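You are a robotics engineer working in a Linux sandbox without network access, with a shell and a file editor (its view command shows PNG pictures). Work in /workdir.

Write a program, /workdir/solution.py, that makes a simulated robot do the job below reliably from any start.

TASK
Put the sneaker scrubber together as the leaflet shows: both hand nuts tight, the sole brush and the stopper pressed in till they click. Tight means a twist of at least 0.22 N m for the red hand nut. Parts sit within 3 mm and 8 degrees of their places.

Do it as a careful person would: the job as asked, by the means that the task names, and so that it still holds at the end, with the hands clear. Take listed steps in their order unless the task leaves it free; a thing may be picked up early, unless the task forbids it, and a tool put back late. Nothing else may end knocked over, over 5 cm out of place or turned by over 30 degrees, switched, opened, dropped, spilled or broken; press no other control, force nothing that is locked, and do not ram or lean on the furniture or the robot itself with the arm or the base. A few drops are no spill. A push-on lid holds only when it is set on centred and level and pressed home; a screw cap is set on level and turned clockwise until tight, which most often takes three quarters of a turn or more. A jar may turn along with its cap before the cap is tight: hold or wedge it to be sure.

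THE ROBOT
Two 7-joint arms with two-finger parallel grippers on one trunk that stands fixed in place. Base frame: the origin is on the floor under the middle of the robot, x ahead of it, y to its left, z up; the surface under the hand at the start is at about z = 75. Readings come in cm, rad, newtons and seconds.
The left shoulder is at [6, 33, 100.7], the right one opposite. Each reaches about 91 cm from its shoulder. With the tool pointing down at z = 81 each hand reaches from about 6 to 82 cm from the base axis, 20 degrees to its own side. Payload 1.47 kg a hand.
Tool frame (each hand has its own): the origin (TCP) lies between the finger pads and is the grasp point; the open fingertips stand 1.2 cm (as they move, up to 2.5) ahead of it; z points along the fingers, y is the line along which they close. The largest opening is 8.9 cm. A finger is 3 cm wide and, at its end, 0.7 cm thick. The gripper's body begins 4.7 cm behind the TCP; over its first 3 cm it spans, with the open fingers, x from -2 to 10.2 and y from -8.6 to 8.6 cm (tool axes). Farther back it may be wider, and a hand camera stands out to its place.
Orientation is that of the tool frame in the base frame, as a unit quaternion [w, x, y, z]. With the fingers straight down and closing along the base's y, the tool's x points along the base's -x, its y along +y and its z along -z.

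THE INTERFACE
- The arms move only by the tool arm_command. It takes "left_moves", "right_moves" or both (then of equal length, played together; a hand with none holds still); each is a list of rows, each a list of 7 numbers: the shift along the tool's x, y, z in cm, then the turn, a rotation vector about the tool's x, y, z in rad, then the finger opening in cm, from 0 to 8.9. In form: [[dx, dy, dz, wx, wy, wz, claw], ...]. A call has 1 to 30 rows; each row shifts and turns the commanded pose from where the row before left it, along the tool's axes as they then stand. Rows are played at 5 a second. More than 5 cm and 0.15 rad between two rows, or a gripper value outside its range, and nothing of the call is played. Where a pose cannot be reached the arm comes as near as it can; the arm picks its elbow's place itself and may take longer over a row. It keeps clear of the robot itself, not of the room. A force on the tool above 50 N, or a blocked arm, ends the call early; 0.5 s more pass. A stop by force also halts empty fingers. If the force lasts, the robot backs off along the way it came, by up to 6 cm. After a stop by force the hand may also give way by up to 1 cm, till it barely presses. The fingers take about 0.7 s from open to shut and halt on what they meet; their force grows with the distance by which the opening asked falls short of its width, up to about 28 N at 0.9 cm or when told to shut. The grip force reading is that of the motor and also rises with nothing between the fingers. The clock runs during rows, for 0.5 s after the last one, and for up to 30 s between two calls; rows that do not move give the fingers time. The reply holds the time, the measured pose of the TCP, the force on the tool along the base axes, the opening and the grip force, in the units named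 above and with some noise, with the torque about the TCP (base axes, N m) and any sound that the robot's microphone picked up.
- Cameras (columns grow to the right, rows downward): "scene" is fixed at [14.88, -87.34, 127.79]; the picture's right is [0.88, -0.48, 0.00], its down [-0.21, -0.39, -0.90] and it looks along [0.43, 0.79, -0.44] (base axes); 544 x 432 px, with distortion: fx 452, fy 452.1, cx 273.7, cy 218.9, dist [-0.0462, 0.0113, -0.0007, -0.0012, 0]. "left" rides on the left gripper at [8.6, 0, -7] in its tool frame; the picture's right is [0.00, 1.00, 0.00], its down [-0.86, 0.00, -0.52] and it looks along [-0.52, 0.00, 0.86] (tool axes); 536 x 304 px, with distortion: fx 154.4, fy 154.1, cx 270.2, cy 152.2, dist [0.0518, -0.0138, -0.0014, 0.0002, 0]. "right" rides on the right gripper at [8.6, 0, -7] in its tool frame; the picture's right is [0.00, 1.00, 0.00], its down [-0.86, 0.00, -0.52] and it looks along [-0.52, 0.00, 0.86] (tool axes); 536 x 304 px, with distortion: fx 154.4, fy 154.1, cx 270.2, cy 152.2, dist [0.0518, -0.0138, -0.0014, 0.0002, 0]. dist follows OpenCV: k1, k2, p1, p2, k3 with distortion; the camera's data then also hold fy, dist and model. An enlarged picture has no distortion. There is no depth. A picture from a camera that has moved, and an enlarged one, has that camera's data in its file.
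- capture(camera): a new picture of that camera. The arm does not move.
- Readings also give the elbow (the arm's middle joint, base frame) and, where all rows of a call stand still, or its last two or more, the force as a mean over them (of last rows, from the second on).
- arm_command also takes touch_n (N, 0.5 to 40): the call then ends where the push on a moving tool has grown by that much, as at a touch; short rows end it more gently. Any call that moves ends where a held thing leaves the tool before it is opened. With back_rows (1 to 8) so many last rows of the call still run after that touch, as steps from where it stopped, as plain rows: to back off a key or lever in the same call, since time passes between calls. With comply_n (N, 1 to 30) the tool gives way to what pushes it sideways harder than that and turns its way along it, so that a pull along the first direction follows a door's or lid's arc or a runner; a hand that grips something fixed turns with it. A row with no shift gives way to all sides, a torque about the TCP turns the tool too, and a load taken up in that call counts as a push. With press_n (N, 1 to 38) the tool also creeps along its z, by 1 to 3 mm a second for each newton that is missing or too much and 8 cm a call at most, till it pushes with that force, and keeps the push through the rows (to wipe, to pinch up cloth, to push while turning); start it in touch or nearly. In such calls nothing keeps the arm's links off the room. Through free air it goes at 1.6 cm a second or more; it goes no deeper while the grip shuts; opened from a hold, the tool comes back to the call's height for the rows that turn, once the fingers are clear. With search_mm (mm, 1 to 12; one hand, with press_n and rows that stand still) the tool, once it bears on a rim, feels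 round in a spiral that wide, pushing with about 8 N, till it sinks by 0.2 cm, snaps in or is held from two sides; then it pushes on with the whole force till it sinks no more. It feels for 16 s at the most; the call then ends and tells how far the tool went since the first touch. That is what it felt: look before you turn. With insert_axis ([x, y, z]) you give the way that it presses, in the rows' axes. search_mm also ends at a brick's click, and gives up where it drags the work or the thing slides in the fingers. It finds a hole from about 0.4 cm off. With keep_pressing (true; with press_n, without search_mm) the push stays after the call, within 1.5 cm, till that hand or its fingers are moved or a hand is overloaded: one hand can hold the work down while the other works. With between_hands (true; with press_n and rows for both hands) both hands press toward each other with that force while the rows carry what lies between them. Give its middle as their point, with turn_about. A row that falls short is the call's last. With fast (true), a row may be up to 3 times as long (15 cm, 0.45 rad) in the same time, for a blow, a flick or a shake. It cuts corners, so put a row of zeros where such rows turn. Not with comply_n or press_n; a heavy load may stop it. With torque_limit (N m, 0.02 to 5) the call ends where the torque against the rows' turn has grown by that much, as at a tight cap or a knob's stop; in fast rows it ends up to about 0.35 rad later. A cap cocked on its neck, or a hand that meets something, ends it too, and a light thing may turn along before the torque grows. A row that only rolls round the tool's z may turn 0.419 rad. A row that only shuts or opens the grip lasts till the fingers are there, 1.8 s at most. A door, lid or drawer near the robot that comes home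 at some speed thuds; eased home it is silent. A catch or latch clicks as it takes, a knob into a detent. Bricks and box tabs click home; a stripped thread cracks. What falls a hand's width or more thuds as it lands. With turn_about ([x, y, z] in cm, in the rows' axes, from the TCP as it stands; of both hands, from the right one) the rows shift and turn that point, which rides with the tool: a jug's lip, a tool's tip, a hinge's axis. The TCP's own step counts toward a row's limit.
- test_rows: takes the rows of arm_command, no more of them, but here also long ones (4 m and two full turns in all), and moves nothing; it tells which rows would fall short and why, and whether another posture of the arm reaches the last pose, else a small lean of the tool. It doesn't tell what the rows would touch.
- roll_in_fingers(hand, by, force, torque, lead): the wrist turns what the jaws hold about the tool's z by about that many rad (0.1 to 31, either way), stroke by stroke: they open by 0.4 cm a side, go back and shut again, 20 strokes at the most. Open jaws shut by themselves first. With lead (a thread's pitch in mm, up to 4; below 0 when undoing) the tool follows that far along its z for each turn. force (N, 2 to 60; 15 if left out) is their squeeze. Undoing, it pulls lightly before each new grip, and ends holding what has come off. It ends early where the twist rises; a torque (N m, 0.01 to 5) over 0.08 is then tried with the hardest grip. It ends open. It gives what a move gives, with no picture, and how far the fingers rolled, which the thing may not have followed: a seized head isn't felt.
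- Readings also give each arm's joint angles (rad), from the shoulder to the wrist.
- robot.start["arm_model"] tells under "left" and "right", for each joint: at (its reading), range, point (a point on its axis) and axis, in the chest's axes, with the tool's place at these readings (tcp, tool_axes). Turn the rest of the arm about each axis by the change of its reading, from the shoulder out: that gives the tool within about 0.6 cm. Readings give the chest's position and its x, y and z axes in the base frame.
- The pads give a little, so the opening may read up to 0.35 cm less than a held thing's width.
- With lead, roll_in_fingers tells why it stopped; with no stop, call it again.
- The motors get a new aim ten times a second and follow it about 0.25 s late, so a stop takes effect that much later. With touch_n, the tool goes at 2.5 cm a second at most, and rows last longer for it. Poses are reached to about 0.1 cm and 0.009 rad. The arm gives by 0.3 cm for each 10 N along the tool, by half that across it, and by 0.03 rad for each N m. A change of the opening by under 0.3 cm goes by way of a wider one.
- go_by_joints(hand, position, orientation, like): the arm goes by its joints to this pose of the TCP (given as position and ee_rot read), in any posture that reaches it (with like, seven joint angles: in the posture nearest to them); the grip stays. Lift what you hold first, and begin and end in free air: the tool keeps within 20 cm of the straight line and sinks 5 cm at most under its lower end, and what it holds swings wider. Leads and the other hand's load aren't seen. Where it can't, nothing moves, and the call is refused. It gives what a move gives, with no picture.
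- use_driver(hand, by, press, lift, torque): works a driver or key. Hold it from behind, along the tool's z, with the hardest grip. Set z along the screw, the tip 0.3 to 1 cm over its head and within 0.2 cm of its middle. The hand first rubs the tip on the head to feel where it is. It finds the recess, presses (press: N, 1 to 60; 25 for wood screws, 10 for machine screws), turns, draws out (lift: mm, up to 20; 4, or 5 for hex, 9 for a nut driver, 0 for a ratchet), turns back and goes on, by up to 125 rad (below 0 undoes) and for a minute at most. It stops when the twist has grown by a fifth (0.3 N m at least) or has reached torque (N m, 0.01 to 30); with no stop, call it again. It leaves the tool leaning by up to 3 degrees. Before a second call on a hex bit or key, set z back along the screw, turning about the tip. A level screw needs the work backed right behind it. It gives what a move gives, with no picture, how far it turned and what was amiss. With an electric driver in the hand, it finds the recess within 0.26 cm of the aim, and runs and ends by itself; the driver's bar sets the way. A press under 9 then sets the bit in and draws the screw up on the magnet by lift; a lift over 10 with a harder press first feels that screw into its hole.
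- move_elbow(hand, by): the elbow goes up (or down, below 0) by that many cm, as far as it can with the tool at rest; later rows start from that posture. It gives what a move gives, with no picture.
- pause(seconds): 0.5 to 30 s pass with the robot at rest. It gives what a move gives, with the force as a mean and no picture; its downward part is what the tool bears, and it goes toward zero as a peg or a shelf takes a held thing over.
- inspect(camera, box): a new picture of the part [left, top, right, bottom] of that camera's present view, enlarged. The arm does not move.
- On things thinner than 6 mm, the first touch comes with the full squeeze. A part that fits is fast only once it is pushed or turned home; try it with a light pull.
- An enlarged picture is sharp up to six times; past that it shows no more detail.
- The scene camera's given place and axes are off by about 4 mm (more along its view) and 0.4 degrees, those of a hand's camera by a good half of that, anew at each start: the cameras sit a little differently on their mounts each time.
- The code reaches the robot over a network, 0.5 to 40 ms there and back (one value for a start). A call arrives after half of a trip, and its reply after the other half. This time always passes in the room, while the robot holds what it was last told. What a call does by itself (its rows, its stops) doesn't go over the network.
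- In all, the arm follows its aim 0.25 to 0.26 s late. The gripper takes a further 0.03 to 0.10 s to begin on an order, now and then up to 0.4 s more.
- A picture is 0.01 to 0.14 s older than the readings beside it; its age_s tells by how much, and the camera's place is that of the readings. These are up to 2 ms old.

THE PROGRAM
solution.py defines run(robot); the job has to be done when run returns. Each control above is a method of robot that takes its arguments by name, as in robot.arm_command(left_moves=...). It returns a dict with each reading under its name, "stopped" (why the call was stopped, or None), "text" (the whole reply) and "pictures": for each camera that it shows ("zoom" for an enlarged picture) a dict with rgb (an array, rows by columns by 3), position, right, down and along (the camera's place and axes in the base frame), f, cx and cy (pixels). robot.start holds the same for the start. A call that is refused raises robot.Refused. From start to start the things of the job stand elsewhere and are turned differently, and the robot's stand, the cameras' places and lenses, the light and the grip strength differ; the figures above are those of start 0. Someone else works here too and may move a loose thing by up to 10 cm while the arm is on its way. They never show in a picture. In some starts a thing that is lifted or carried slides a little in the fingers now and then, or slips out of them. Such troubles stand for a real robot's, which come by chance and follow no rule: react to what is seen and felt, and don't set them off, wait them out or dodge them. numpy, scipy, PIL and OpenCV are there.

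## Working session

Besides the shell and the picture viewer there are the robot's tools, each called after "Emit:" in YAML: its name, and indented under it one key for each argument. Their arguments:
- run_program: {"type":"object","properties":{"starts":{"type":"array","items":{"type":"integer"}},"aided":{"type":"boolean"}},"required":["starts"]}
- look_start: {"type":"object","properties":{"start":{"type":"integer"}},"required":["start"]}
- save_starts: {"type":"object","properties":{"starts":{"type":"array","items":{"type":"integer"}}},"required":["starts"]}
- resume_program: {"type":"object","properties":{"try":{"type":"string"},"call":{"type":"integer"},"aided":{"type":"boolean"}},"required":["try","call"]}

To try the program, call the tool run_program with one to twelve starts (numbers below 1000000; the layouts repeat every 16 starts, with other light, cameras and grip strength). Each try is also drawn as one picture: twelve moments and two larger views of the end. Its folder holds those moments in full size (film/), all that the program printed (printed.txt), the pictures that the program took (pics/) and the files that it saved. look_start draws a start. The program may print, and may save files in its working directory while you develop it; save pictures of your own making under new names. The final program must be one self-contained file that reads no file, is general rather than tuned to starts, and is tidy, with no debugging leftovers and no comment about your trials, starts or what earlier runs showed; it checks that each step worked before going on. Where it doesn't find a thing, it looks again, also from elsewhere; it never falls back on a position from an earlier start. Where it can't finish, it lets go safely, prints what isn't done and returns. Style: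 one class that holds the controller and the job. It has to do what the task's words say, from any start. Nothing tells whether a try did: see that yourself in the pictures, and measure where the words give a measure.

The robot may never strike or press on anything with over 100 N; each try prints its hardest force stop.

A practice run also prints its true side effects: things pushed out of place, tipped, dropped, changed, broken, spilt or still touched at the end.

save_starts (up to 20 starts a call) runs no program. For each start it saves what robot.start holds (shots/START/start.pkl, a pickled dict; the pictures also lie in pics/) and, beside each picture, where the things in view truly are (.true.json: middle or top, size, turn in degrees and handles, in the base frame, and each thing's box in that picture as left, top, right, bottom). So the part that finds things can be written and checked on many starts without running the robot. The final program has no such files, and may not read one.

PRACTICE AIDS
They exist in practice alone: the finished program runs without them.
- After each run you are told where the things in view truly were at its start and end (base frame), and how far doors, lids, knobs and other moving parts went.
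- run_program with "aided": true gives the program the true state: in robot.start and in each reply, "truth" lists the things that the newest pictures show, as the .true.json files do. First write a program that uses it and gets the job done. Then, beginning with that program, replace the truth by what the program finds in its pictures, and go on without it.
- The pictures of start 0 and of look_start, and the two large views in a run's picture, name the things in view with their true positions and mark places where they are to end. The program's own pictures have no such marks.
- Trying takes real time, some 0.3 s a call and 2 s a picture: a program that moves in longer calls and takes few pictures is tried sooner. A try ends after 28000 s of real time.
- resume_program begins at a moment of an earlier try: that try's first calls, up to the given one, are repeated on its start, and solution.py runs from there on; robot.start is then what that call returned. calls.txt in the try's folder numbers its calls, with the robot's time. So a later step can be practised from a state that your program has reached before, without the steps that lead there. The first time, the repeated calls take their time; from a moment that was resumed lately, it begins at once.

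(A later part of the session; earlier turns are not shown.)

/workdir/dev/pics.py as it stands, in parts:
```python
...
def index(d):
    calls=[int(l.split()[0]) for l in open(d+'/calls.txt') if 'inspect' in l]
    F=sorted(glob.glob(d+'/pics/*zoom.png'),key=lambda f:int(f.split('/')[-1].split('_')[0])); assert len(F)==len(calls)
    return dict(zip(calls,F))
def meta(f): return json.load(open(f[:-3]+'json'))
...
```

Emit:
run_program:
  starts: [64,65,66,67,68,69,70,71,73,74,75,79]

```text
start 64: the program ran to its end; ended at 1092 s after 638 calls; force stops 0; side effects: none; picture: runs/039_start64/film.png
truly, at the start (base frame, cm): scrubber base middle [69.9, -5.7, 85.0], turned -95.0 degrees; orange splash ring middle [42.6, -16.0, 75.5], turned 163.0 degrees; orange splash ring middle [76.4, 18.5, 75.5], turned -110.0 degrees; black brush middle [63.4, 21.0, 76.6], turned -91.0 degrees; black brush middle [70.4, -45.1, 76.6], turned -89.0 degrees; yellow brush middle [46.5, -41.5, 76.6], turned 170.0 degrees; yellow brush middle [47.7, 35.5, 76.6], turned -61.0 degrees; blue spacer middle [44.9, -5.6, 75.9], turned -98.0 degrees; blue spacer middle [74.8, -25.4, 75.9], turned -158.0 degrees; white brush middle [47.4, 21.6, 76.6], turned -160.0 degrees; white brush middle [64.6, -32.5, 76.6], turned -94.0 degrees; steel clamp ring middle [47.4, -25.0, 75.4], turned -125.0 degrees; steel clamp ring middle [72.3, 28.8, 75.4], turned -160.0 degrees; red hand nut middle [46.7, 7.2, 76.2], turned 43.0 degrees; red hand nut middle [81.6, -22.0, 76.2], turned 17.0 degrees; green sole brush middle [51.6, -13.7, 76.5], turned -21.0 degrees
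truly, at the end (base frame, cm): scrubber base middle [69.9, -5.7, 85.0], turned -95.0 degrees; orange splash ring middle [69.1, -14.9, 80.9], turned 143.0 degrees; orange splash ring middle [70.8, 3.4, 80.9], turned -95.0 degrees; black brush middle [70.8, 3.4, 83.0], turned -97.0 degrees; black brush middle [69.1, -14.9, 83.0], turned -38.0 degrees; yellow brush middle [69.2, -14.9, 86.2], turned -156.0 degrees; yellow brush middle [70.8, 3.4, 86.2], turned -156.0 degrees; blue spacer middle [70.8, 3.4, 88.6], turned -97.0 degrees; blue spacer middle [69.1, -14.9, 88.6], turned -157.0 degrees; white brush middle [70.8, 3.4, 91.1], turned 143.0 degrees; white brush middle [69.1, -14.9, 91.1], turned -99.0 degrees; steel clamp ring middle [69.2, -14.9, 93.1], turned -97.0 degrees; steel clamp ring middle [70.8, 3.4, 93.1], turned 143.0 degrees; red hand nut middle [70.8, 3.4, 94.7], turned -57.0 degrees; red hand nut middle [69.1, -14.9, 94.7], turned -88.0 degrees; green sole brush middle [71.3, -5.9, 81.5], turned -95.0 degrees
The scrubber is assembled.

start 65: the program ran to its end; ended at 1304 s after 740 calls; force stops 0; side effects: none; picture: runs/039_start65/film.png
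truly, at the start (base frame, cm): scrubber base middle [67.6, -1.1, 85.0], turned -84.0 degrees; orange splash ring middle [54.5, -16.4, 75.5], turned 44.0 degrees; orange splash ring middle [84.0, 19.9, 75.5], turned 64.0 degrees; black brush middle [59.4, 23.1, 76.6], turned -54.0 degrees; black brush middle [51.6, -38.7, 76.6], turned -149.0 degrees; yellow brush middle [48.5, -26.3, 76.6], turned -88.0 degrees; yellow brush middle [58.9, 40.6, 76.6], turned 34.0 degrees; blue spacer middle [55.3, 8.4, 75.9], turned -16.0 degrees; blue spacer middle [78.8, -39.7, 75.9], turned -115.0 degrees; white brush middle [44.6, 21.5, 76.6], turned -150.0 degrees; white brush middle [68.0, -24.8, 76.6], turned -94.0 degrees; steel clamp ring middle [55.1, -5.9, 75.4], turned 44.0 degrees; steel clamp ring middle [85.0, 33.7, 75.4], turned 53.0 degrees; red hand nut middle [49.3, 11.8, 76.2], turned 39.0 degrees; red hand nut middle [72.7, -33.7, 76.2], turned -67.0 degrees; green sole brush middle [45.9, 1.2, 76.5], turned -68.0 degrees
truly, at the end (base frame, cm): scrubber base middle [67.6, -1.1, 85.0], turned -84.0 degrees; orange splash ring middle [68.5, -10.2, 80.9], turned 32.0 degrees; orange splash ring middle [66.7, 8.1, 80.9], turned 33.0 degrees; black brush middle [66.7, 8.1, 83.0], turned -26.0 degrees; black brush middle [68.5, -10.2, 83.0], turned -85.0 degrees; yellow brush middle [68.5, -10.2, 86.2], turned -85.0 degrees; yellow brush middle [66.7, 8.1, 86.2], turned -26.0 degrees; blue spacer middle [66.7, 8.1, 88.7], turned -26.0 degrees; blue spacer middle [68.4, -10.2, 88.6], turned -86.0 degrees; white brush middle [66.7, 8.1, 91.1], turned -148.0 degrees; white brush middle [68.4, -10.2, 91.1], turned -87.0 degrees; steel clamp ring middle [68.5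, -10.1, 93.1], turned 32.0 degrees; steel clamp ring middle [66.7, 8.2, 93.1], turned 34.0 degrees; red hand nut middle [66.7, 8.1, 94.7], turned -49.0 degrees; red hand nut middle [68.5, -10.2, 94.7], turned -137.0 degrees; green sole brush middle [69.0, -0.9, 81.5], turned -84.0 degrees
sole brush: it did not click
black brush: it is not seen on its spindle
black brush: stopped in row 8 (left hand): the held thing left the tool; the commanded pose is now the measured one
black brush: it is not seen on its spindle
black brush: it is not where it was
The scrubber is assembled.

start 66: the program ran to its end; ended at 1073 s after 603 calls; force stops 0; side effects: none; picture: runs/039_start66/film.png
truly, at the start (base frame, cm): scrubber base middle [66.3, -7.2, 85.0], turned -93.0 degrees; orange splash ring middle [54.7, 7.6, 75.5], turned -103.0 degrees; orange splash ring middle [59.3, 38.8, 75.5], turned -178.0 degrees; black brush middle [59.4, 22.5, 76.6], turned -111.0 degrees; black brush middle [55.0, -29.3, 76.6], turned 11.0 degrees; yellow brush middle [39.0, -16.1, 76.6], turned 95.0 degrees; yellow brush middle [45.7, 41.1, 76.6], turned 79.0 degrees; blue spacer middle [37.2, 19.6, 75.9], turned -134.0 degrees; blue spacer middle [73.1, -29.1, 75.9], turned -45.0 degrees; white brush middle [45.9, 22.3, 76.6], turned -80.0 degrees; white brush middle [42.5, -38.0, 76.6], turned -11.0 degrees; steel clamp ring middle [50.1, -5.9, 75.4], turned -24.0 degrees; steel clamp ring middle [72.0, 32.5, 75.4], turned 120.0 degrees; red hand nut middle [41.5, 30.7, 76.2], turned -6.0 degrees; red hand nut middle [55.0, -19.3, 76.2], turned -105.0 degrees; green sole brush middle [42.4, 5.8, 76.5], turned 68.0 degrees
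truly, at the end (base frame, cm): scrubber base middle [66.3, -7.2, 85.0], turned -93.0 degrees; orange splash ring middle [65.8, -16.4, 80.9], turned -155.0 degrees; orange splash ring middle [66.7, 2.0, 80.9], turned 146.0 degrees; black brush middle [66.8, 1.9, 83.0], turned -156.0 degrees; black brush middle [65.9, -16.4, 83.0], turned 24.0 degrees; yellow brush middle [65.9, -16.4, 86.2], turned 86.0 degrees; yellow brush middle [66.8, 2.0, 86.2], turned 25.0 degrees; blue spacer middle [66.8, 2.0, 88.6], turned -155.0 degrees; blue spacer middle [65.8, -16.4, 88.6], turned -34.0 degrees; white brush middle [66.8, 2.0, 91.1], turned -98.0 degrees; white brush middle [65.8, -16.4, 91.1], turned 24.0 degrees; steel clamp ring middle [65.9, -16.4, 93.1], turned -36.0 degrees; steel clamp ring middle [66.8, 2.0, 93.1], turned 86.0 degrees; red hand nut middle [66.8, 2.0, 94.7], turned -137.0 degrees; red hand nut middle [65.8, -16.4, 94.7], turned 147.0 degrees; green sole brush middle [67.7, -7.3, 81.5], turned 87.0 degrees
sole brush: it is not where it was
The scrubber is assembled.

start 67: the program ran to its end; ended at 1049 s after 594 calls; force stops 0; side effects: none; picture: runs/039_start67/film.png
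truly, at the start (base frame, cm): scrubber base middle [64.4, -3.0, 85.0], turned -94.0 degrees; orange splash ring middle [49.6, 7.5, 75.5], turned -84.0 degrees; orange splash ring middle [76.2, 17.4, 75.5], turned 132.0 degrees; black brush middle [62.6, 20.8, 76.6], turned 6.0 degrees; black brush middle [56.2, -45.0, 76.6], turned 90.0 degrees; yellow brush middle [46.8, -30.8, 76.6], turned -66.0 degrees; yellow brush middle [53.0, 33.4, 76.6], turned -130.0 degrees; blue spacer middle [64.6, 32.0, 75.9], turned -173.0 degrees; blue spacer middle [65.5, -42.7, 75.9], turned 36.0 degrees; white brush middle [49.7, 16.3, 76.6], turned -84.0 degrees; white brush middle [66.4, -27.0, 76.6], turned -123.0 degrees; steel clamp ring middle [52.8, -1.1, 75.4], turned 159.0 degrees; steel clamp ring middle [84.2, 24.8, 75.4], turned 149.0 degrees; red hand nut middle [42.0, 17.7, 76.2], turned -169.0 degrees; red hand nut middle [79.6, -44.9, 76.2], turned -31.0 degrees; green sole brush middle [49.1, -15.9, 76.5], turned -17.0 degrees
truly, at the end (base frame, cm): scrubber base middle [64.4, -3.0, 85.0], turned -94.0 degrees; orange splash ring middle [63.7, -12.2, 80.9], turned -96.0 degrees; orange splash ring middle [65.0, 6.1, 80.9], turned 85.0 degrees; black brush middle [65.0, 6.1, 83.0], turned -35.0 degrees; black brush middle [63.7, -12.2, 83.0], turned 145.0 degrees; yellow brush middle [63.7, -12.2, 86.2], turned -36.0 degrees; yellow brush middle [65.0, 6.2, 86.2], turned -156.0 degrees; blue spacer middle [65.0, 6.1, 88.6], turned 143.0 degrees; blue spacer middle [63.7, -12.2, 88.6], turned 83.0 degrees; white brush middle [65.0, 6.2, 91.1], turned -97.0 degrees; white brush middle [63.7, -12.2, 91.1], turned -99.0 degrees; steel clamp ring middle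 [63.8, -12.1, 93.1], turned 144.0 degrees; steel clamp ring middle [65.1, 6.1, 93.1], turned 144.0 degrees; red hand nut middle [65.0, 6.2, 94.7], turned 84.0 degrees; red hand nut middle [63.7, -12.2, 94.7], turned -108.0 degrees; green sole brush middle [65.7, -3.1, 81.5], turned -94.0 degrees
The scrubber is assembled.

start 68: the program ran to its end; ended at 1012 s after 564 calls; force stops 0; side effects: none; picture: runs/039_start68/film.png
truly, at the start (base frame, cm): scrubber base middle [55.0, 1.1, 85.0], turned -98.0 degrees; orange splash ring middle [31.8, -13.3, 75.5], turned 0.0 degrees; orange splash ring middle [60.3, 22.4, 75.5], turned -173.0 degrees; black brush middle [52.7, 33.7, 76.6], turned -28.0 degrees; black brush middle [46.0, -34.5, 76.6], turned -113.0 degrees; yellow brush middle [62.5, -23.6, 76.6], turned 96.0 degrees; yellow brush middle [79.3, 25.8, 76.6], turned -76.0 degrees; blue spacer middle [67.9, -0.4, 75.9], turned 148.0 degrees; blue spacer middle [60.4, -44.1, 75.9], turned 25.0 degrees; white brush middle [32.8, 27.9, 76.6], turned 16.0 degrees; white brush middle [50.1, -23.3, 76.6], turned -107.0 degrees; steel clamp ring middle [39.6, -20.6, 75.4], turned -2.0 degrees; steel clamp ring middle [36.2, 16.9, 75.4], turned 97.0 degrees; red hand nut middle [42.7, 12.0, 76.2], turned -157.0 degrees; red hand nut middle [70.3, -34.5, 76.2], turned 62.0 degrees; green sole brush middle [38.8, 3.4, 76.5], turned -41.0 degrees
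truly, at the end (base frame, cm): scrubber base middle [55.0, 1.1, 85.0], turned -98.0 degrees; orange splash ring middle [53.6, -8.0, 80.9], turned 19.0 degrees; orange splash ring middle [56.3, 10.3, 80.9], turned -160.0 degrees; black brush middle [56.3, 10.3, 83.0], turned -39.0 degrees; black brush middle [53.7, -8.0, 83.0], turned -101.0 degrees; yellow brush middle [53.6, -7.9, 86.2], turned 141.0 degrees; yellow brush middle [56.3, 10.2, 86.2], turned -160.0 degrees; blue spacer middle [56.3, 10.2, 88.6], turned -161.0 degrees; blue spacer middle [53.7, -7.9, 88.7], turned 80.0 degrees; white brush middle [56.3, 10.2, 91.1], turned -40.0 degrees; white brush middle [53.7, -7.9, 91.1], turned -100.0 degrees; steel clamp ring middle [53.6, -7.9, 93.1], turned 20.0 degrees; steel clamp ring middle [56.4, 10.3, 93.1], turned 78.0 degrees; red hand nut middle [56.3, 10.3, 94.7], turned 97.0 degrees; red hand nut middle [53.6, -8.0, 94.7], turned -2.0 degrees; green sole brush middle [56.4, 0.9, 81.5], turned 82.0 degrees
The scrubber is assembled.

start 69: the program ran to its end; ended at 1042 s after 575 calls; force stops 0; side effects: none; picture: runs/039_start69/film.png
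truly, at the start (base frame, cm): scrubber base middle [59.8, -6.2, 85.0], turned -90.0 degrees; orange splash ring middle [37.8, -13.3, 75.5], turned -159.0 degrees; orange splash ring middle [71.5, 21.7, 75.5], turned -158.0 degrees; black brush middle [60.9, 21.5, 76.6], turned -80.0 degrees; black brush middle [44.6, -44.1, 76.6], turned -5.0 degrees; yellow brush middle [43.5, -23.2, 76.6], turned -76.0 degrees; yellow brush middle [44.7, 34.3, 76.6], turned 173.0 degrees; blue spacer middle [48.4, 14.1, 75.9], turned 56.0 degrees; blue spacer middle [62.7, -45.3, 75.9], turned -90.0 degrees; white brush middle [39.3, 13.6, 76.6], turned -25.0 degrees; white brush middle [55.4, -31.3, 76.6], turned -114.0 degrees; steel clamp ring middle [64.1, -39.0, 75.4], turned -4.0 degrees; steel clamp ring middle [69.6, 11.9, 75.4], turned 86.0 degrees; red hand nut middle [42.0, -6.7, 76.2], turned -5.0 degrees; red hand nut middle [65.9, -29.5, 76.2], turned 72.0 degrees; green sole brush middle [41.3, 0.3, 76.5], turned -71.0 degrees
truly, at the end (base frame, cm): scrubber base middle [59.8, -6.2, 85.0], turned -90.0 degrees; orange splash ring middle [59.8, -15.5, 80.9], turned -151.0 degrees; orange splash ring middle [59.8, 3.0, 80.9], turned 147.0 degrees; black brush middle [59.8, 2.9, 83.0], turned -91.0 degrees; black brush middle [59.8, -15.4, 83.0], turned 28.0 degrees; yellow brush middle [59.8, -15.4, 86.2], turned -91.0 degrees; yellow brush middle [59.8, 2.9, 86.2], turned 149.0 degrees; blue spacer middle [59.8, 3.0, 88.7], turned 85.0 degrees; blue spacer middle [59.8, -15.4, 88.6], turned -92.0 degrees; white brush middle [59.8, 3.0, 91.1], turned -32.0 degrees; white brush middle [59.8, -15.4, 91.1], turned -91.0 degrees; steel clamp ring middle [59.8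, -15.4, 93.1], turned 27.0 degrees; steel clamp ring middle [59.8, 2.9, 93.1], turned 89.0 degrees; red hand nut middle [59.8, 3.0, 94.7], turned -93.0 degrees; red hand nut middle [59.7, -15.4, 94.7], turned 2.0 degrees; green sole brush middle [61.2, -6.2, 81.5], turned -90.0 degrees
orange ring: it is not where it was
The scrubber is assembled.

start 70: the program ran to its end; ended at 1015 s after 563 calls; force stops 0; side effects: none; picture: runs/039_start70/film.png
truly, at the start (base frame, cm): scrubber base middle [51.1, -5.8, 85.0], turned -89.0 degrees; orange splash ring middle [27.3, -19.3, 75.5], turned 168.0 degrees; orange splash ring middle [57.8, 32.1, 75.5], turned 110.0 degrees; black brush middle [48.6, 16.8, 76.6], turned -65.0 degrees; black brush middle [56.9, -43.3, 76.6], turned -46.0 degrees; yellow brush middle [33.8, -30.4, 76.6], turned -97.0 degrees; yellow brush middle [36.2, 29.4, 76.6], turned -152.0 degrees; blue spacer middle [37.1, -18.5, 75.9], turned -96.0 degrees; blue spacer middle [56.2, -25.5, 75.9], turned 42.0 degrees; white brush middle [37.1, 17.8, 76.6], turned -82.0 degrees; white brush middle [45.2, -30.4, 76.6], turned -99.0 degrees; steel clamp ring middle [33.9, 6.1, 75.4], turned -161.0 degrees; steel clamp ring middle [58.5, 15.8, 75.4], turned -116.0 degrees; red hand nut middle [64.8, 23.5, 76.2], turned -146.0 degrees; red hand nut middle [41.3, -43.4, 76.2], turned 75.0 degrees; green sole brush middle [35.8, -11.0, 76.5], turned 102.0 degrees
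truly, at the end (base frame, cm): scrubber base middle [51.1, -5.8, 85.0], turned -89.0 degrees; orange splash ring middle [51.2, -15.0, 80.9], turned -150.0 degrees; orange splash ring middle [50.9, 3.4, 80.9], turned 90.0 degrees; black brush middle [51.0, 3.4, 83.0], turned -90.0 degrees; black brush middle [51.3, -15.0, 83.0], turned -30.0 degrees; yellow brush middle [51.2, -15.1, 86.2], turned -90.0 degrees; yellow brush middle [51.0, 3.4, 86.2], turned 150.0 degrees; blue spacer middle [51.0, 3.4, 88.7], turned -31.0 degrees; blue spacer middle [51.2, -15.0, 88.6], turned 89.0 degrees; white brush middle [51.0, 3.4, 91.1], turned -90.0 degrees; white brush middle [51.2, -15.0, 91.1], turned -91.0 degrees; steel clamp ring middle [51.3, -15.0, 93.1], turned 149.0 degrees; steel clamp ring middle [51.0, 3.3, 93.1], turned -151.0 degrees; red hand nut middle [51.0, 3.4, 94.7], turned 87.0 degrees; red hand nut middle [51.2, -15.0, 94.7], turned 4.0 degrees; green sole brush middle [52.5, -5.8, 81.5], turned -89.0 degrees
The scrubber is assembled.

start 71: the program ran to its end; ended at 1031 s after 576 calls; force stops 0; side effects: none; picture: runs/039_start71/film.png
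truly, at the start (base frame, cm): scrubber base middle [48.5, -9.2, 85.0], turned -89.0 degrees; orange splash ring middle [31.5, -13.0, 75.5], turned 36.0 degrees; orange splash ring middle [72.6, 21.2, 75.5], turned 116.0 degrees; black brush middle [48.1, 15.7, 76.6], turned -92.0 degrees; black brush middle [33.2, -43.7, 76.6], turned 132.0 degrees; yellow brush middle [34.3, -25.0, 76.6], turned -57.0 degrees; yellow brush middle [40.0, 27.4, 76.6], turned -96.0 degrees; blue spacer middle [61.6, -7.3, 75.9], turned -19.0 degrees; blue spacer middle [61.9, -41.8, 75.9], turned 21.0 degrees; white brush middle [34.4, 9.7, 76.6], turned -83.0 degrees; white brush middle [50.9, -35.1, 76.6], turned 163.0 degrees; steel clamp ring middle [50.4, -47.1, 75.4], turned -94.0 degrees; steel clamp ring middle [53.0, 25.0, 75.4], turned -112.0 degrees; red hand nut middle [56.7, 13.0, 76.2], turned -45.0 degrees; red hand nut middle [62.4, -25.6, 76.2], turned -77.0 degrees; green sole brush middle [30.7, -3.1, 76.5], turned 54.0 degrees
truly, at the end (base frame, cm): scrubber base middle [48.5, -9.2, 85.0], turned -88.0 degrees; orange splash ring middle [48.8, -18.4, 80.9], turned 31.0 degrees; orange splash ring middle [48.3, 0.0, 80.9], turned 90.0 degrees; black brush middle [48.3, 0.0, 83.0], turned -90.0 degrees; black brush middle [48.8, -18.4, 83.0], turned 148.0 degrees; yellow brush middle [48.8, -18.4, 86.1], turned -28.0 degrees; yellow brush middle [48.3, 0.0, 86.2], turned -149.0 degrees; blue spacer middle [48.2, 0.0, 88.7], turned 29.0 degrees; blue spacer middle [48.7, -18.4, 88.6], turned 89.0 degrees; white brush middle [48.3, 0.0, 91.1], turned -91.0 degrees; white brush middle [48.8, -18.4, 91.1], turned 150.0 degrees; steel clamp ring middle [48.8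, -18.4, 93.1], turned -90.0 degrees; steel clamp ring middle [48.4, 0.0, 93.1], turned -150.0 degrees; red hand nut middle [48.3, 0.0, 94.7], turned -141.0 degrees; red hand nut middle [48.8, -18.4, 94.7], turned -162.0 degrees; green sole brush middle [49.9, -9.2, 81.5], turned -88.0 degrees
The scrubber is assembled.

start 73: the program ran to its end; ended at 1025 s after 573 calls; force stops 0; side effects: none; picture: runs/039_start73/film.png
truly, at the start (base frame, cm): scrubber base middle [61.0, -6.0, 85.0], turned -90.0 degrees; orange splash ring middle [39.7, -18.2, 75.5], turned -19.0 degrees; orange splash ring middle [68.8, 15.0, 75.5], turned -137.0 degrees; black brush middle [56.0, 17.3, 76.6], turned -68.0 degrees; black brush middle [53.0, -41.6, 76.6], turned -100.0 degrees; yellow brush middle [42.2, -27.6, 76.6], turned -79.0 degrees; yellow brush middle [49.1, 29.4, 76.6], turned 10.0 degrees; blue spacer middle [75.4, -9.6, 75.9], turned 114.0 degrees; blue spacer middle [64.2, -43.5, 75.9], turned 130.0 degrees; white brush middle [43.1, 14.8, 76.6], turned -161.0 degrees; white brush middle [53.6, -30.1, 76.6], turned 161.0 degrees; steel clamp ring middle [41.4, -44.8, 75.4], turned -161.0 degrees; steel clamp ring middle [71.4, 27.5, 75.4], turned -95.0 degrees; red hand nut middle [47.2, -9.9, 76.2], turned 173.0 degrees; red hand nut middle [46.7, -17.1, 76.2], turned -129.0 degrees; green sole brush middle [48.4, -2.0, 76.5], turned 1.0 degrees
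truly, at the end (base frame, cm): scrubber base middle [61.0, -6.0, 85.0], turned -90.0 degrees; orange splash ring middle [61.0, -15.2, 80.9], turned -32.0 degrees; orange splash ring middle [61.0, 3.2, 80.9], turned -151.0 degrees; black brush middle [61.0, 3.2, 83.0], turned -92.0 degrees; black brush middle [61.0, -15.2, 83.0], turned -93.0 degrees; yellow brush middle [61.0, -15.2, 86.2], turned -30.0 degrees; yellow brush middle [61.0, 3.2, 86.2], turned -32.0 degrees; blue spacer middle [61.0, 3.2, 88.6], turned 148.0 degrees; blue spacer middle [61.0, -15.2, 88.6], turned 148.0 degrees; white brush middle [61.0, 3.2, 91.1], turned -150.0 degrees; white brush middle [61.0, -15.2, 91.1], turned 147.0 degrees; steel clamp ring middle [61.0, -15.3, 93.1], turned -92.0 degrees; steel clamp ring middle [61.0, 3.2, 93.1], turned -95.0 degrees; red hand nut middle [61.0, 3.2, 94.7], turned 67.0 degrees; red hand nut middle [61.0, -15.2, 94.7], turned 125.0 degrees; green sole brush middle [62.4, -6.0, 81.5], turned 90.0 degrees
The scrubber is assembled.

start 74: the program ran to its end; ended at 1104 s after 630 calls; force stops 0; side effects: none; picture: runs/039_start74/film.png
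truly, at the start (base frame, cm): scrubber base middle [67.7, -5.7, 85.0], turned 92.0 degrees; orange splash ring middle [50.4, -20.3, 75.5], turned 175.0 degrees; orange splash ring middle [80.6, 21.0, 75.5], turned 156.0 degrees; black brush middle [57.2, 16.2, 76.6], turned -70.0 degrees; black brush middle [54.7, -41.0, 76.6], turned 162.0 degrees; yellow brush middle [41.8, -42.2, 76.6], turned 25.0 degrees; yellow brush middle [53.5, 31.0, 76.6], turned -151.0 degrees; blue spacer middle [40.5, 0.8, 75.9], turned -97.0 degrees; blue spacer middle [70.8, -44.4, 75.9], turned -46.0 degrees; white brush middle [42.4, 20.1, 76.6], turned -84.0 degrees; white brush middle [60.1, -29.1, 76.6], turned -104.0 degrees; steel clamp ring middle [48.0, -13.3, 75.4], turned -55.0 degrees; steel clamp ring middle [63.3, 27.2, 75.4], turned 108.0 degrees; red hand nut middle [36.7, 6.8, 76.2], turned 0.0 degrees; red hand nut middle [50.9, -28.9, 76.2], turned 28.0 degrees; green sole brush middle [52.6, 0.4, 76.5], turned 104.0 degrees
truly, at the end (base frame, cm): scrubber base middle [67.7, -5.7, 85.0], turned 92.0 degrees; orange splash ring middle [68.1, -14.9, 80.9], turned 149.0 degrees; orange splash ring middle [67.3, 3.5, 80.9], turned 152.0 degrees; black brush middle [67.3, 3.4, 83.0], turned -89.0 degrees; black brush middle [68.1, -14.9, 83.0], turned -150.0 degrees; yellow brush middle [68.1, -14.9, 86.2], turned 92.0 degrees; yellow brush middle [67.3, 3.5, 86.2], turned 152.0 degrees; blue spacer middle [67.3, 3.4, 88.6], turned -89.0 degrees; blue spacer middle [68.1, -14.9, 88.7], turned -30.0 degrees; white brush middle [67.3, 3.5, 91.1], turned -89.0 degrees; white brush middle [68.0, -14.9, 91.1], turned -90.0 degrees; steel clamp ring middle [68.1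, -14.9, 93.1], turned -30.0 degrees; steel clamp ring middle [67.3, 3.4, 93.1], turned 91.0 degrees; red hand nut middle [67.3, 3.5, 94.7], turned -110.0 degrees; red hand nut middle [68.1, -14.9, 94.7], turned -36.0 degrees; green sole brush middle [66.3, -5.8, 81.5], turned 92.0 degrees
orange ring: the grip missed
The scrubber is assembled.

start 75: the program ran to its end; ended at 2850 s after 1065 calls; force stops 0; side effects: none; picture: runs/039_start75/film.png
truly, at the start (base frame, cm): scrubber base middle [66.0, -1.0, 85.0], turned -90.0 degrees; orange splash ring middle [46.1, -7.9, 75.5], turned 25.0 degrees; orange splash ring middle [82.4, 31.2, 75.5], turned 77.0 degrees; black brush middle [72.9, 21.4, 76.6], turned -98.0 degrees; black brush middle [75.7, -34.0, 76.6], turned 180.0 degrees; yellow brush middle [48.8, -23.6, 76.6], turned -87.0 degrees; yellow brush middle [53.8, 42.6, 76.6], turned 119.0 degrees; blue spacer middle [49.1, 9.3, 75.9], turned 41.0 degrees; blue spacer middle [76.3, -0.1, 75.9], turned -77.0 degrees; white brush middle [45.2, 18.5, 76.6], turned -106.0 degrees; white brush middle [62.4, -28.3, 76.6], turned -131.0 degrees; steel clamp ring middle [55.0, -3.0, 75.4], turned 84.0 degrees; steel clamp ring middle [63.9, 37.4, 75.4], turned -176.0 degrees; red hand nut middle [55.6, -14.6, 76.2], turned 73.0 degrees; red hand nut middle [77.8, -16.1, 76.2], turned -133.0 degrees; green sole brush middle [44.9, 0.8, 76.5], turned -1.0 degrees
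truly, at the end (base frame, cm): scrubber base middle [66.0, -1.0, 85.0], turned -90.0 degrees; orange splash ring middle [46.1, -7.9, 75.5], turned 25.0 degrees; orange splash ring middle [82.4, 31.2, 75.5], turned 77.0 degrees; black brush middle [72.9, 21.4, 76.6], turned -98.0 degrees; black brush middle [75.7, -34.0, 76.6], turned 180.0 degrees; yellow brush middle [48.8, -23.6, 76.6], turned -87.0 degrees; yellow brush middle [53.8, 42.6, 76.6], turned 119.0 degrees; blue spacer middle [49.1, 9.3, 75.9], turned 41.0 degrees; blue spacer middle [76.3, -0.1, 75.9], turned -77.0 degrees; white brush middle [45.2, 18.5, 76.6], turned -106.0 degrees; white brush middle [62.4, -28.3, 76.6], turned -131.0 degrees; steel clamp ring middle [55.0, -3.0, 75.4], turned 84.0 degrees; steel clamp ring middle [63.9, 37.4, 75.4], turned -176.0 degrees; red hand nut middle [55.6, -14.6, 76.2], turned 73.0 degrees; red hand nut middle [77.8, -16.1, 76.2], turned -133.0 degrees; green sole brush middle [44.9, 0.8, 76.5], turned -1.0 degrees
stopper: stopped in row 10 (left hand): the held thing left the tool; the commanded pose is now the measured one
stopper: stopped in row 21 (left hand): the held thing left the tool; the commanded pose is now the measured one
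stopper: none is in sight
stopper: none is in sight
stopper: none is in sight
stopper: none is in sight
stopper: none is in sight
stopper: none is in sight
stopper: none is in sight
stopper: none is in sight
stopper: none is in sight
stopper: none is in sight
stopper: none is in sight
stopper: none is in sight
Not done: stopper, sole brush, orange ring, orange ring, black brush, black brush, yellow brush, yellow brush, blue spacer, blue spacer, white brush, white brush, steel ring, steel ring, hand nut, hand nut

start 79: the program ran to its end; ended at 1062 s after 582 calls; force stops 0; side effects: none; picture: runs/039_start79/film.png
truly, at the start (base frame, cm): scrubber base middle [51.0, -6.0, 85.0], turned -90.0 degrees; orange splash ring middle [36.8, -18.3, 75.5], turned 72.0 degrees; orange splash ring middle [58.3, 18.8, 75.5], turned 123.0 degrees; black brush middle [46.8, 16.1, 76.6], turned -76.0 degrees; black brush middle [48.5, -40.4, 76.6], turned 93.0 degrees; yellow brush middle [33.1, -33.6, 76.6], turned -23.0 degrees; yellow brush middle [37.7, 29.9, 76.6], turned 30.0 degrees; blue spacer middle [37.7, 8.1, 75.9], turned -43.0 degrees; blue spacer middle [68.1, -25.1, 75.9], turned 34.0 degrees; white brush middle [35.0, 16.5, 76.6], turned -73.0 degrees; white brush middle [44.6, -28.0, 76.6], turned -106.0 degrees; steel clamp ring middle [39.6, -4.4, 75.4], turned 9.0 degrees; steel clamp ring middle [49.1, 33.7, 75.4], turned 14.0 degrees; red hand nut middle [29.0, 24.4, 76.2], turned -86.0 degrees; red hand nut middle [61.7, -0.4, 76.2], turned -15.0 degrees; green sole brush middle [31.5, -1.1, 76.5], turned -46.0 degrees
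truly, at the end (base frame, cm): scrubber base middle [51.0, -6.0, 85.0], turned -90.0 degrees; orange splash ring middle [51.0, -15.2, 80.9], turned 89.0 degrees; orange splash ring middle [51.0, 3.2, 80.9], turned 88.0 degrees; black brush middle [51.0, 3.2, 83.0], turned -91.0 degrees; black brush middle [51.0, -15.2, 83.0], turned 89.0 degrees; yellow brush middle [51.0, -15.2, 86.2], turned 30.0 degrees; yellow brush middle [51.0, 3.2, 86.2], turned -33.0 degrees; blue spacer middle [51.0, 3.2, 88.6], turned -32.0 degrees; blue spacer middle [51.0, -15.2, 88.6], turned 88.0 degrees; white brush middle [51.0, 3.2, 91.1], turned -93.0 degrees; white brush middle [51.0, -15.2, 91.1], turned -90.0 degrees; steel clamp ring middle [51.0, -15.3, 93.1], turned -32.0 degrees; steel clamp ring middle [51.0, 3.3, 93.1], turned -30.0 degrees; red hand nut middle [51.0, 3.2, 94.7], turned 134.0 degrees; red hand nut middle [51.0, -15.2, 94.7], turned -143.0 degrees; green sole brush middle [52.4, -6.0, 81.5], turned 90.0 degrees
stopper: it is not where it was
The scrubber is assembled.
```

```bash
cd /workdir; cat dev/z12.py; cat dev/pics.py; python3 -m dev.pics 039_start75 | head -5 | cut -c1-2500
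```

```text
import json,glob,sys,numpy as np,cv2
B={48:(69.9,-5.7,-95),49:(67.6,-1.1,-84),50:(66.3,-7.2,-93),51:(64.4,-3,-94),52:(55,1.1,-98),53:(59.8,-6.3,-90),54:(51.1,-5.8,-89),55:(48.5,-9.2,-88),56:(54.1,-3.8,-88),57:(61,-6,-90),60:(49.5,-6.7,96),61:(64.5,-5.7,-94)}
def crop(f,P,r):
    c=json.load(open(f)); A=np.array([c['right'],c['down'],c['along']]); d=A@(P-np.array(c['position']))
    im=cv2.imread(f[:-4]+'png'); F=c.get('f') or c['fx']; u,v=F*d[:2]/d[2]+[c['cx'],c['cy']]; h=F*r/d[2]
    if d[2]<0 or not(h*.4<u<im.shape[1]-h*.4 and h*.4<v<im.shape[0]-h*.4): return None
    return cv2.resize(cv2.getRectSubPix(im,(int(2*h),int(2*h)),(float(u),float(v))),(300,300),interpolation=cv2.INTER_CUBIC)
def main(run,B):
  ims=[]
  for s,(x,y,a) in B.items():
    a=np.radians(a);P=np.array([x+4.7*np.sin(a),y-4.7*np.cos(a),81.5])
    for f in sorted(glob.glob(f'runs/{run}_start{s}/pics/*zoom.json'))[::-1]:
        im=crop(f,P,4.5)
        if im is not None and int(f.split('/')[-1][:3])<150: cv2.putText(im,f'{s} '+f.split('/')[-1][:3],(4,16),0,.55,(0,255,255),2);ims.append(im);break
  while len(ims)%4: ims.append(ims[0]*0)
  cv2.imwrite('m1.png',np.vstack([np.hstack(ims[i:i+4]) for i in range(0,len(ims),4)]))
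if __name__=='__main__': main('030',B)
"""views from a final-build run's pics folder"""
import cv2,numpy as np,glob,json,sys
def index(d):
    calls=[int(l.split()[0]) for l in open(d+'/calls.txt') if 'inspect' in l]
    F=sorted(glob.glob(d+'/pics/*zoom.png'),key=lambda f:int(f.split('/')[-1].split('_')[0])); assert len(F)==len(calls)
    return dict(zip(calls,F))
def meta(f): return json.load(open(f[:-3]+'json'))
def aim(f,z=75):
    j=meta(f);im=cv2.imread(f);h,w=im.shape[:2]
    r=np.array(j['along'])+np.array(j['right'])*(w/2-j['cx'])/j['f']+np.array(j['down'])*(h/2-j['cy'])/j['f']
    return np.array(j['position'])+r*(z-j['position'][2])/r[2]
if __name__=='__main__':
    d='runs/'+sys.argv[1];m=index(d)
    if len(sys.argv)==2: print(' | '.join(f"{c} {aim(f)[0]:.0f},{aim(f)[1]:.0f} z{meta(f)['position'][2]:.0f} f{meta(f)['f']:.0f}" for c,f in m.items()))
    else:
        cols,sc=int(sys.argv[2]),float(sys.argv[3]);ims=[]
        for c in map(int,sys.argv[4:]):
            im=cv2.resize(cv2.imread(m[c]),(int(536*sc),int(304*sc)));cv2.putText(im,str(c),(4,16),0,.5,(0,255,255),2);ims.append(im)
        while len(ims)%cols: ims.append(ims[0]*0)
        cv2.imwrite('m1.png',np.vstack([np.hstack(ims[i:i+cols]) for i in range(0,len(ims),cols)]))
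5 58,30 z117 f412 | 7 75,30 z117 f412 | 9 40,30 z117 f412 | 12 58,-40 z117 f412 | 14 40,-40 z117 f412 | 16 40,-3 z117 f412 | 18 58,-3 z117 f412 | 20 75,-3 z117 f412 | 22 75,-40 z117 f412 | 24 67,-1 z111 f428 | 26 67,-0 z114 f480 | 28 66,-1 z118 f499 | 30 67,-1 z111 f420 | 34 67,-0 z111 f432 | 36 67,-1 z114 f480 | 38 66,-0 z118 f501 | 40 67,-1 z111 f420 | 45 56,9 z113 f930 | 49 56,9 z94 f932 | 57 67,2 z120 f558 | 59 55,9 z117 f412 | 60 54,11 z117 f932 | 61 66,-4 z117 f952 | 62 66,-0 z117 f948 | 63 58,-3 z117 f944 | 67 54,10 z110 f930 | 78 67,2 z120 f558 | 80 54,10 z117 f412 | 81 66,-1 z117 f951 | 82 66,-4 z117 f954 | 85 50,6 z117 f412 | 86 35,11 z117 f932 | 87 35,24 z117 f934 | 90 50,26 z117 f412 | 91 38,23 z117 f930 | 94 63,6 z117 f412 | 97 63,26 z117 f412 | 100 50,-18 z117 f412 | 103 63,-18 z117 f412 | 106 36,6 z117 f412 | 107 38,25 z117 f941 | 108 38,18 z117 f943 | 111 36,26 z117 f412 | 112 39,31 z117 f934 | 113 38,37 z117 f943 | 114 26,24 z117 f932 | 117 76,6 z117 f412 | 120 36,-18 z117 f412 | 121 39,-9 z117 f939 | 122 39,-9 z117 f939 | 125 76,26 z117 f412 | 128 76,-18 z117 f412 | 131 50,-42 z117 f412 | 134 63,-42 z117 f412 | 135 68,-55 z117 f944 | 138 36,-42 z117 f412 | 141 89,6 z119 f412 | 144 76,-42 z117 f412 | 145 63,-55 z117 f932 | 148 89,26 z119 f412 | 149 74,1 z119 f937 | 150 89,18 z119 f936 | 153 89,-18 z119 f412 | 156 89,-42 z119 f412 | 157 101,-58 z119 f952 | 159 67,2 z120 f558 | 161 54,10 z117 f412 | 162 66,-1 z117 f951 | 163 66,-4 z117 f954 | 166 50,6 z117 f412 | 167 38,23 z117 f932 | 168 35,6 z117 f930 | 169 35,11 z117 f932 | 170 35,24 z117 f934 | 173 50,26 z117 f412 | 174 35,18 z117 f932 | 175 36,22 z117 f932 | 178 63,6 z117 f412 | 181 63,26 z117 f412 | 184 50,-18 z117 f412 | 187 63,-18 z117 f412 | 188 65,0 z117 f939 | 191 36,6 z117 f412 | 192 38,25 z117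 f939 | 193 38,24 z117 f937 | 194 38,18 z117 f941 | 195 31,24 z117 f937 | 198 36,26 z117 f412 | 199 38,37 z117 f943 | 200 39,31 z117 f934 | 201 26,24 z117 f932 | 204 76,6 z117 f412 | 205 70,-0 z117 f934 | 208 36,-18 z117 f412 | 209 38,3 z117 f939 | 212 76,26 z117 f412 | 215 76,-18 z117 f412 | 218 50,-42 z117 f412 | 219 35,-28 z117 f934 | 222 63,-42 z117 f412 | 223 68,-55 z117 f946 | 226 36,-42 z117 f412 | 229 89,6 z119 f412 | 230 94,20 z119 f944 | 233 76,-42 z117 f412 | 234 64,-55 z117 f936 | 237 89,26 z119 f412 | 238 89,17 z119 f937 | 239 74,1 z119 f936 | 242 89,-18 z119 f412 | 245 89,-42 z119 f412 | 246 101,-58 z119 f952 | 248 67,2 z120 f560 | 250 54,10 z117 f412 | 253 50,6 z117 f412 | 25
```

View /workdir/runs/039_start75/film.png

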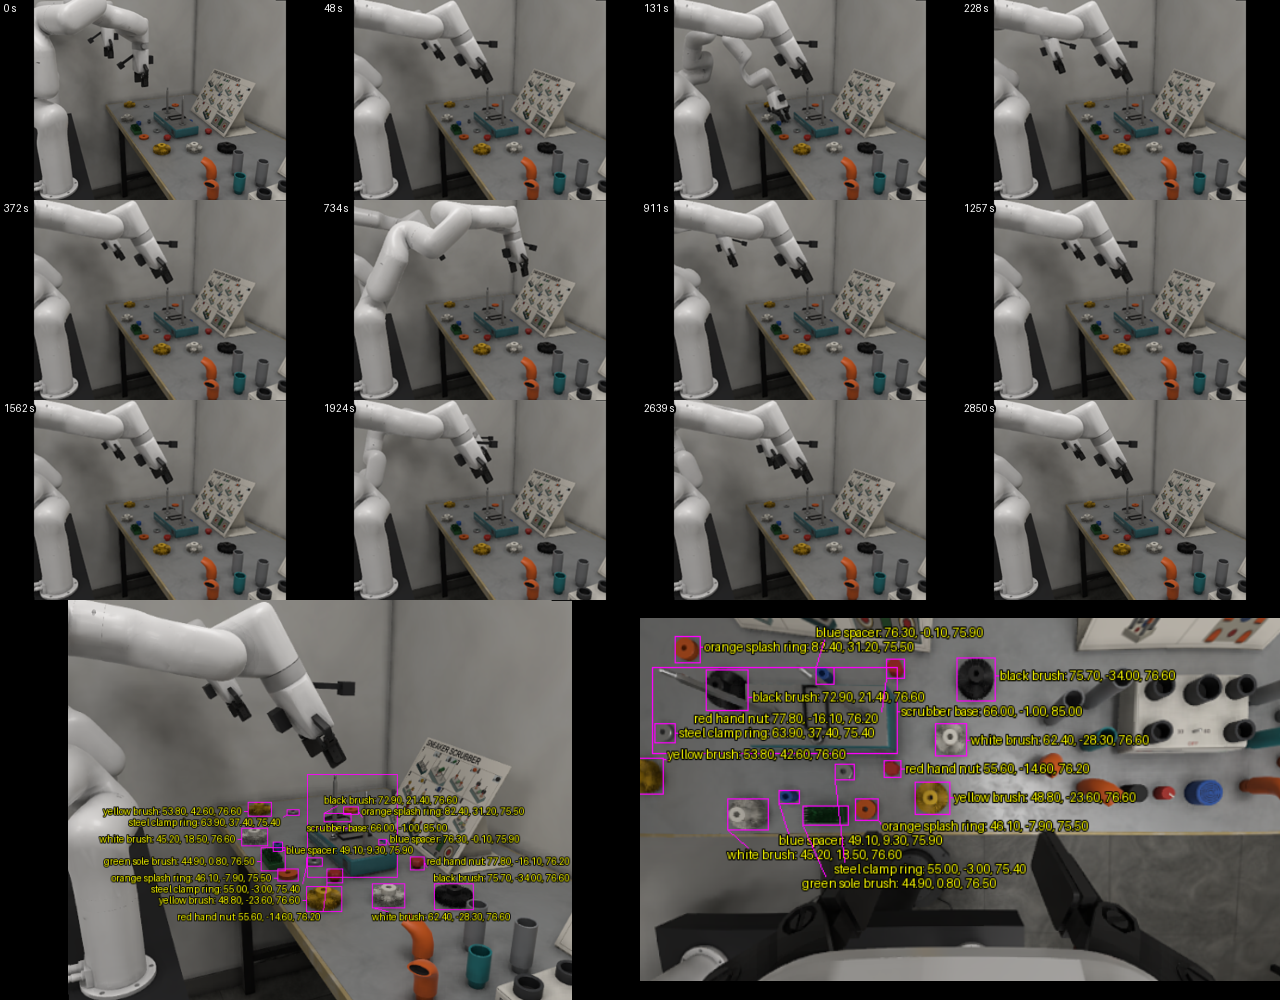

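```bash
cd /workdir && python3 -m dev.pics 039_start75 3 0.8 49 60 67 78 80 94
```

```text
(no output)
```

View /workdir/m1.png

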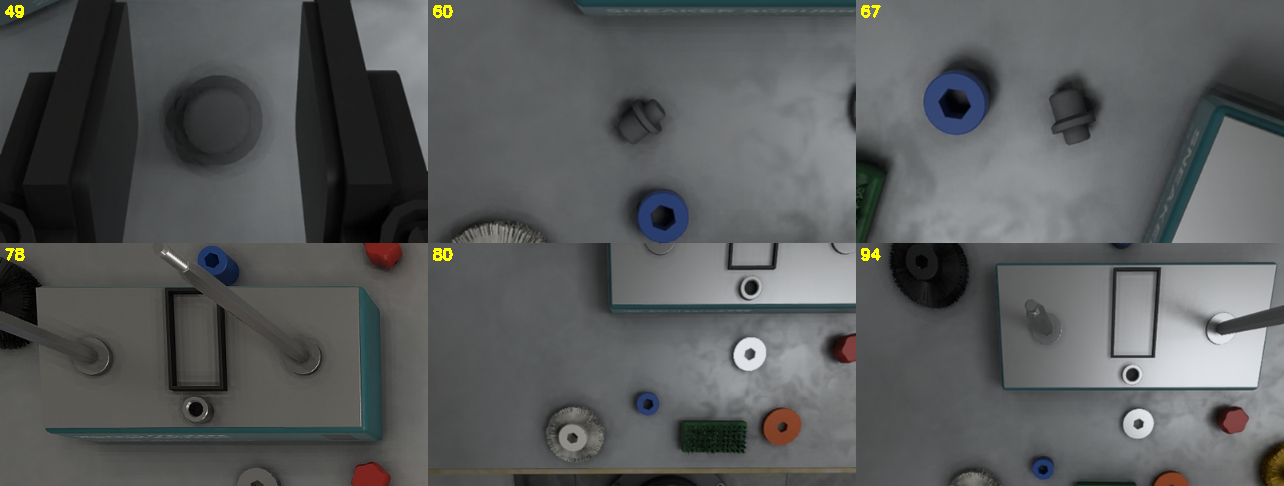

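```bash
cd /workdir && python3 -m dev.pics 039_start75 3 0.8 125 117 128 97 103 134 90 85 100 111 106 120
```

```text
(no output)
```

View /workdir/m1.png

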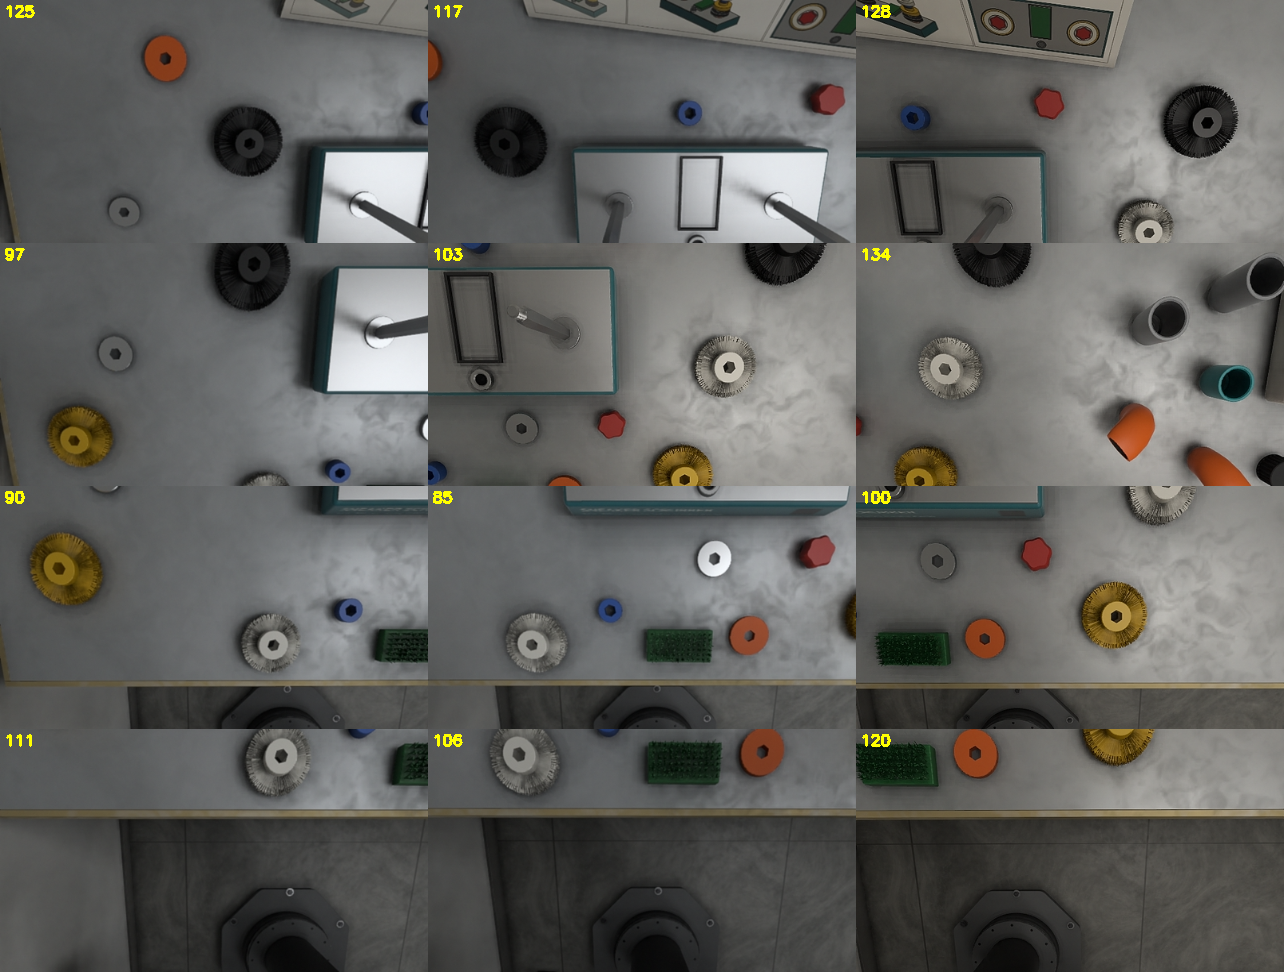

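```bash
cd /workdir && python3 -m dev.pics 039_start75 3 0.8 148 141 153 156 144 131; sed -n 64,78p runs/039_start75/calls.txt | tr '\n' ';'; ls runs/039_start75/film; python3 - <<'EOF'
from dev.pics import *
m=index('runs/039_start75');print(meta(m[67]))
EOF
```

```text
64 107.2 s go_by_joints;65 114.8 s test_rows;66 118.7 s arm_command;67 118.7 s inspect;68 124.3 s test_rows;69 125.0 s arm_command;70 127.5 s arm_command;71 130.8 s arm_command;72 132.3 s arm_command;73 137.2 s arm_command;74 138.3 s arm_command;75 139.1 s arm_command;76 139.8 s arm_command;77 142.3 s go_by_joints;78 142.3 s inspect;00_0s.png
01_48s.png
02_131s.png
03_228s.png
04_372s.png
05_734s.png
06_911s.png
07_1257s.png
08_1562s.png
09_1924s.png
10_2639s.png
11_2850s.png
{'position': [52.41, 15.23, 109.83], 'right': [0.94, 0.3411, -0.0017], 'down': [0.327, -0.8996, 0.2893], 'along': [0.0971, -0.2726, -0.9572], 'f': 929.5, 'cx': 276.4, 'cy': 288.3, 'age_s': 0.087}
```

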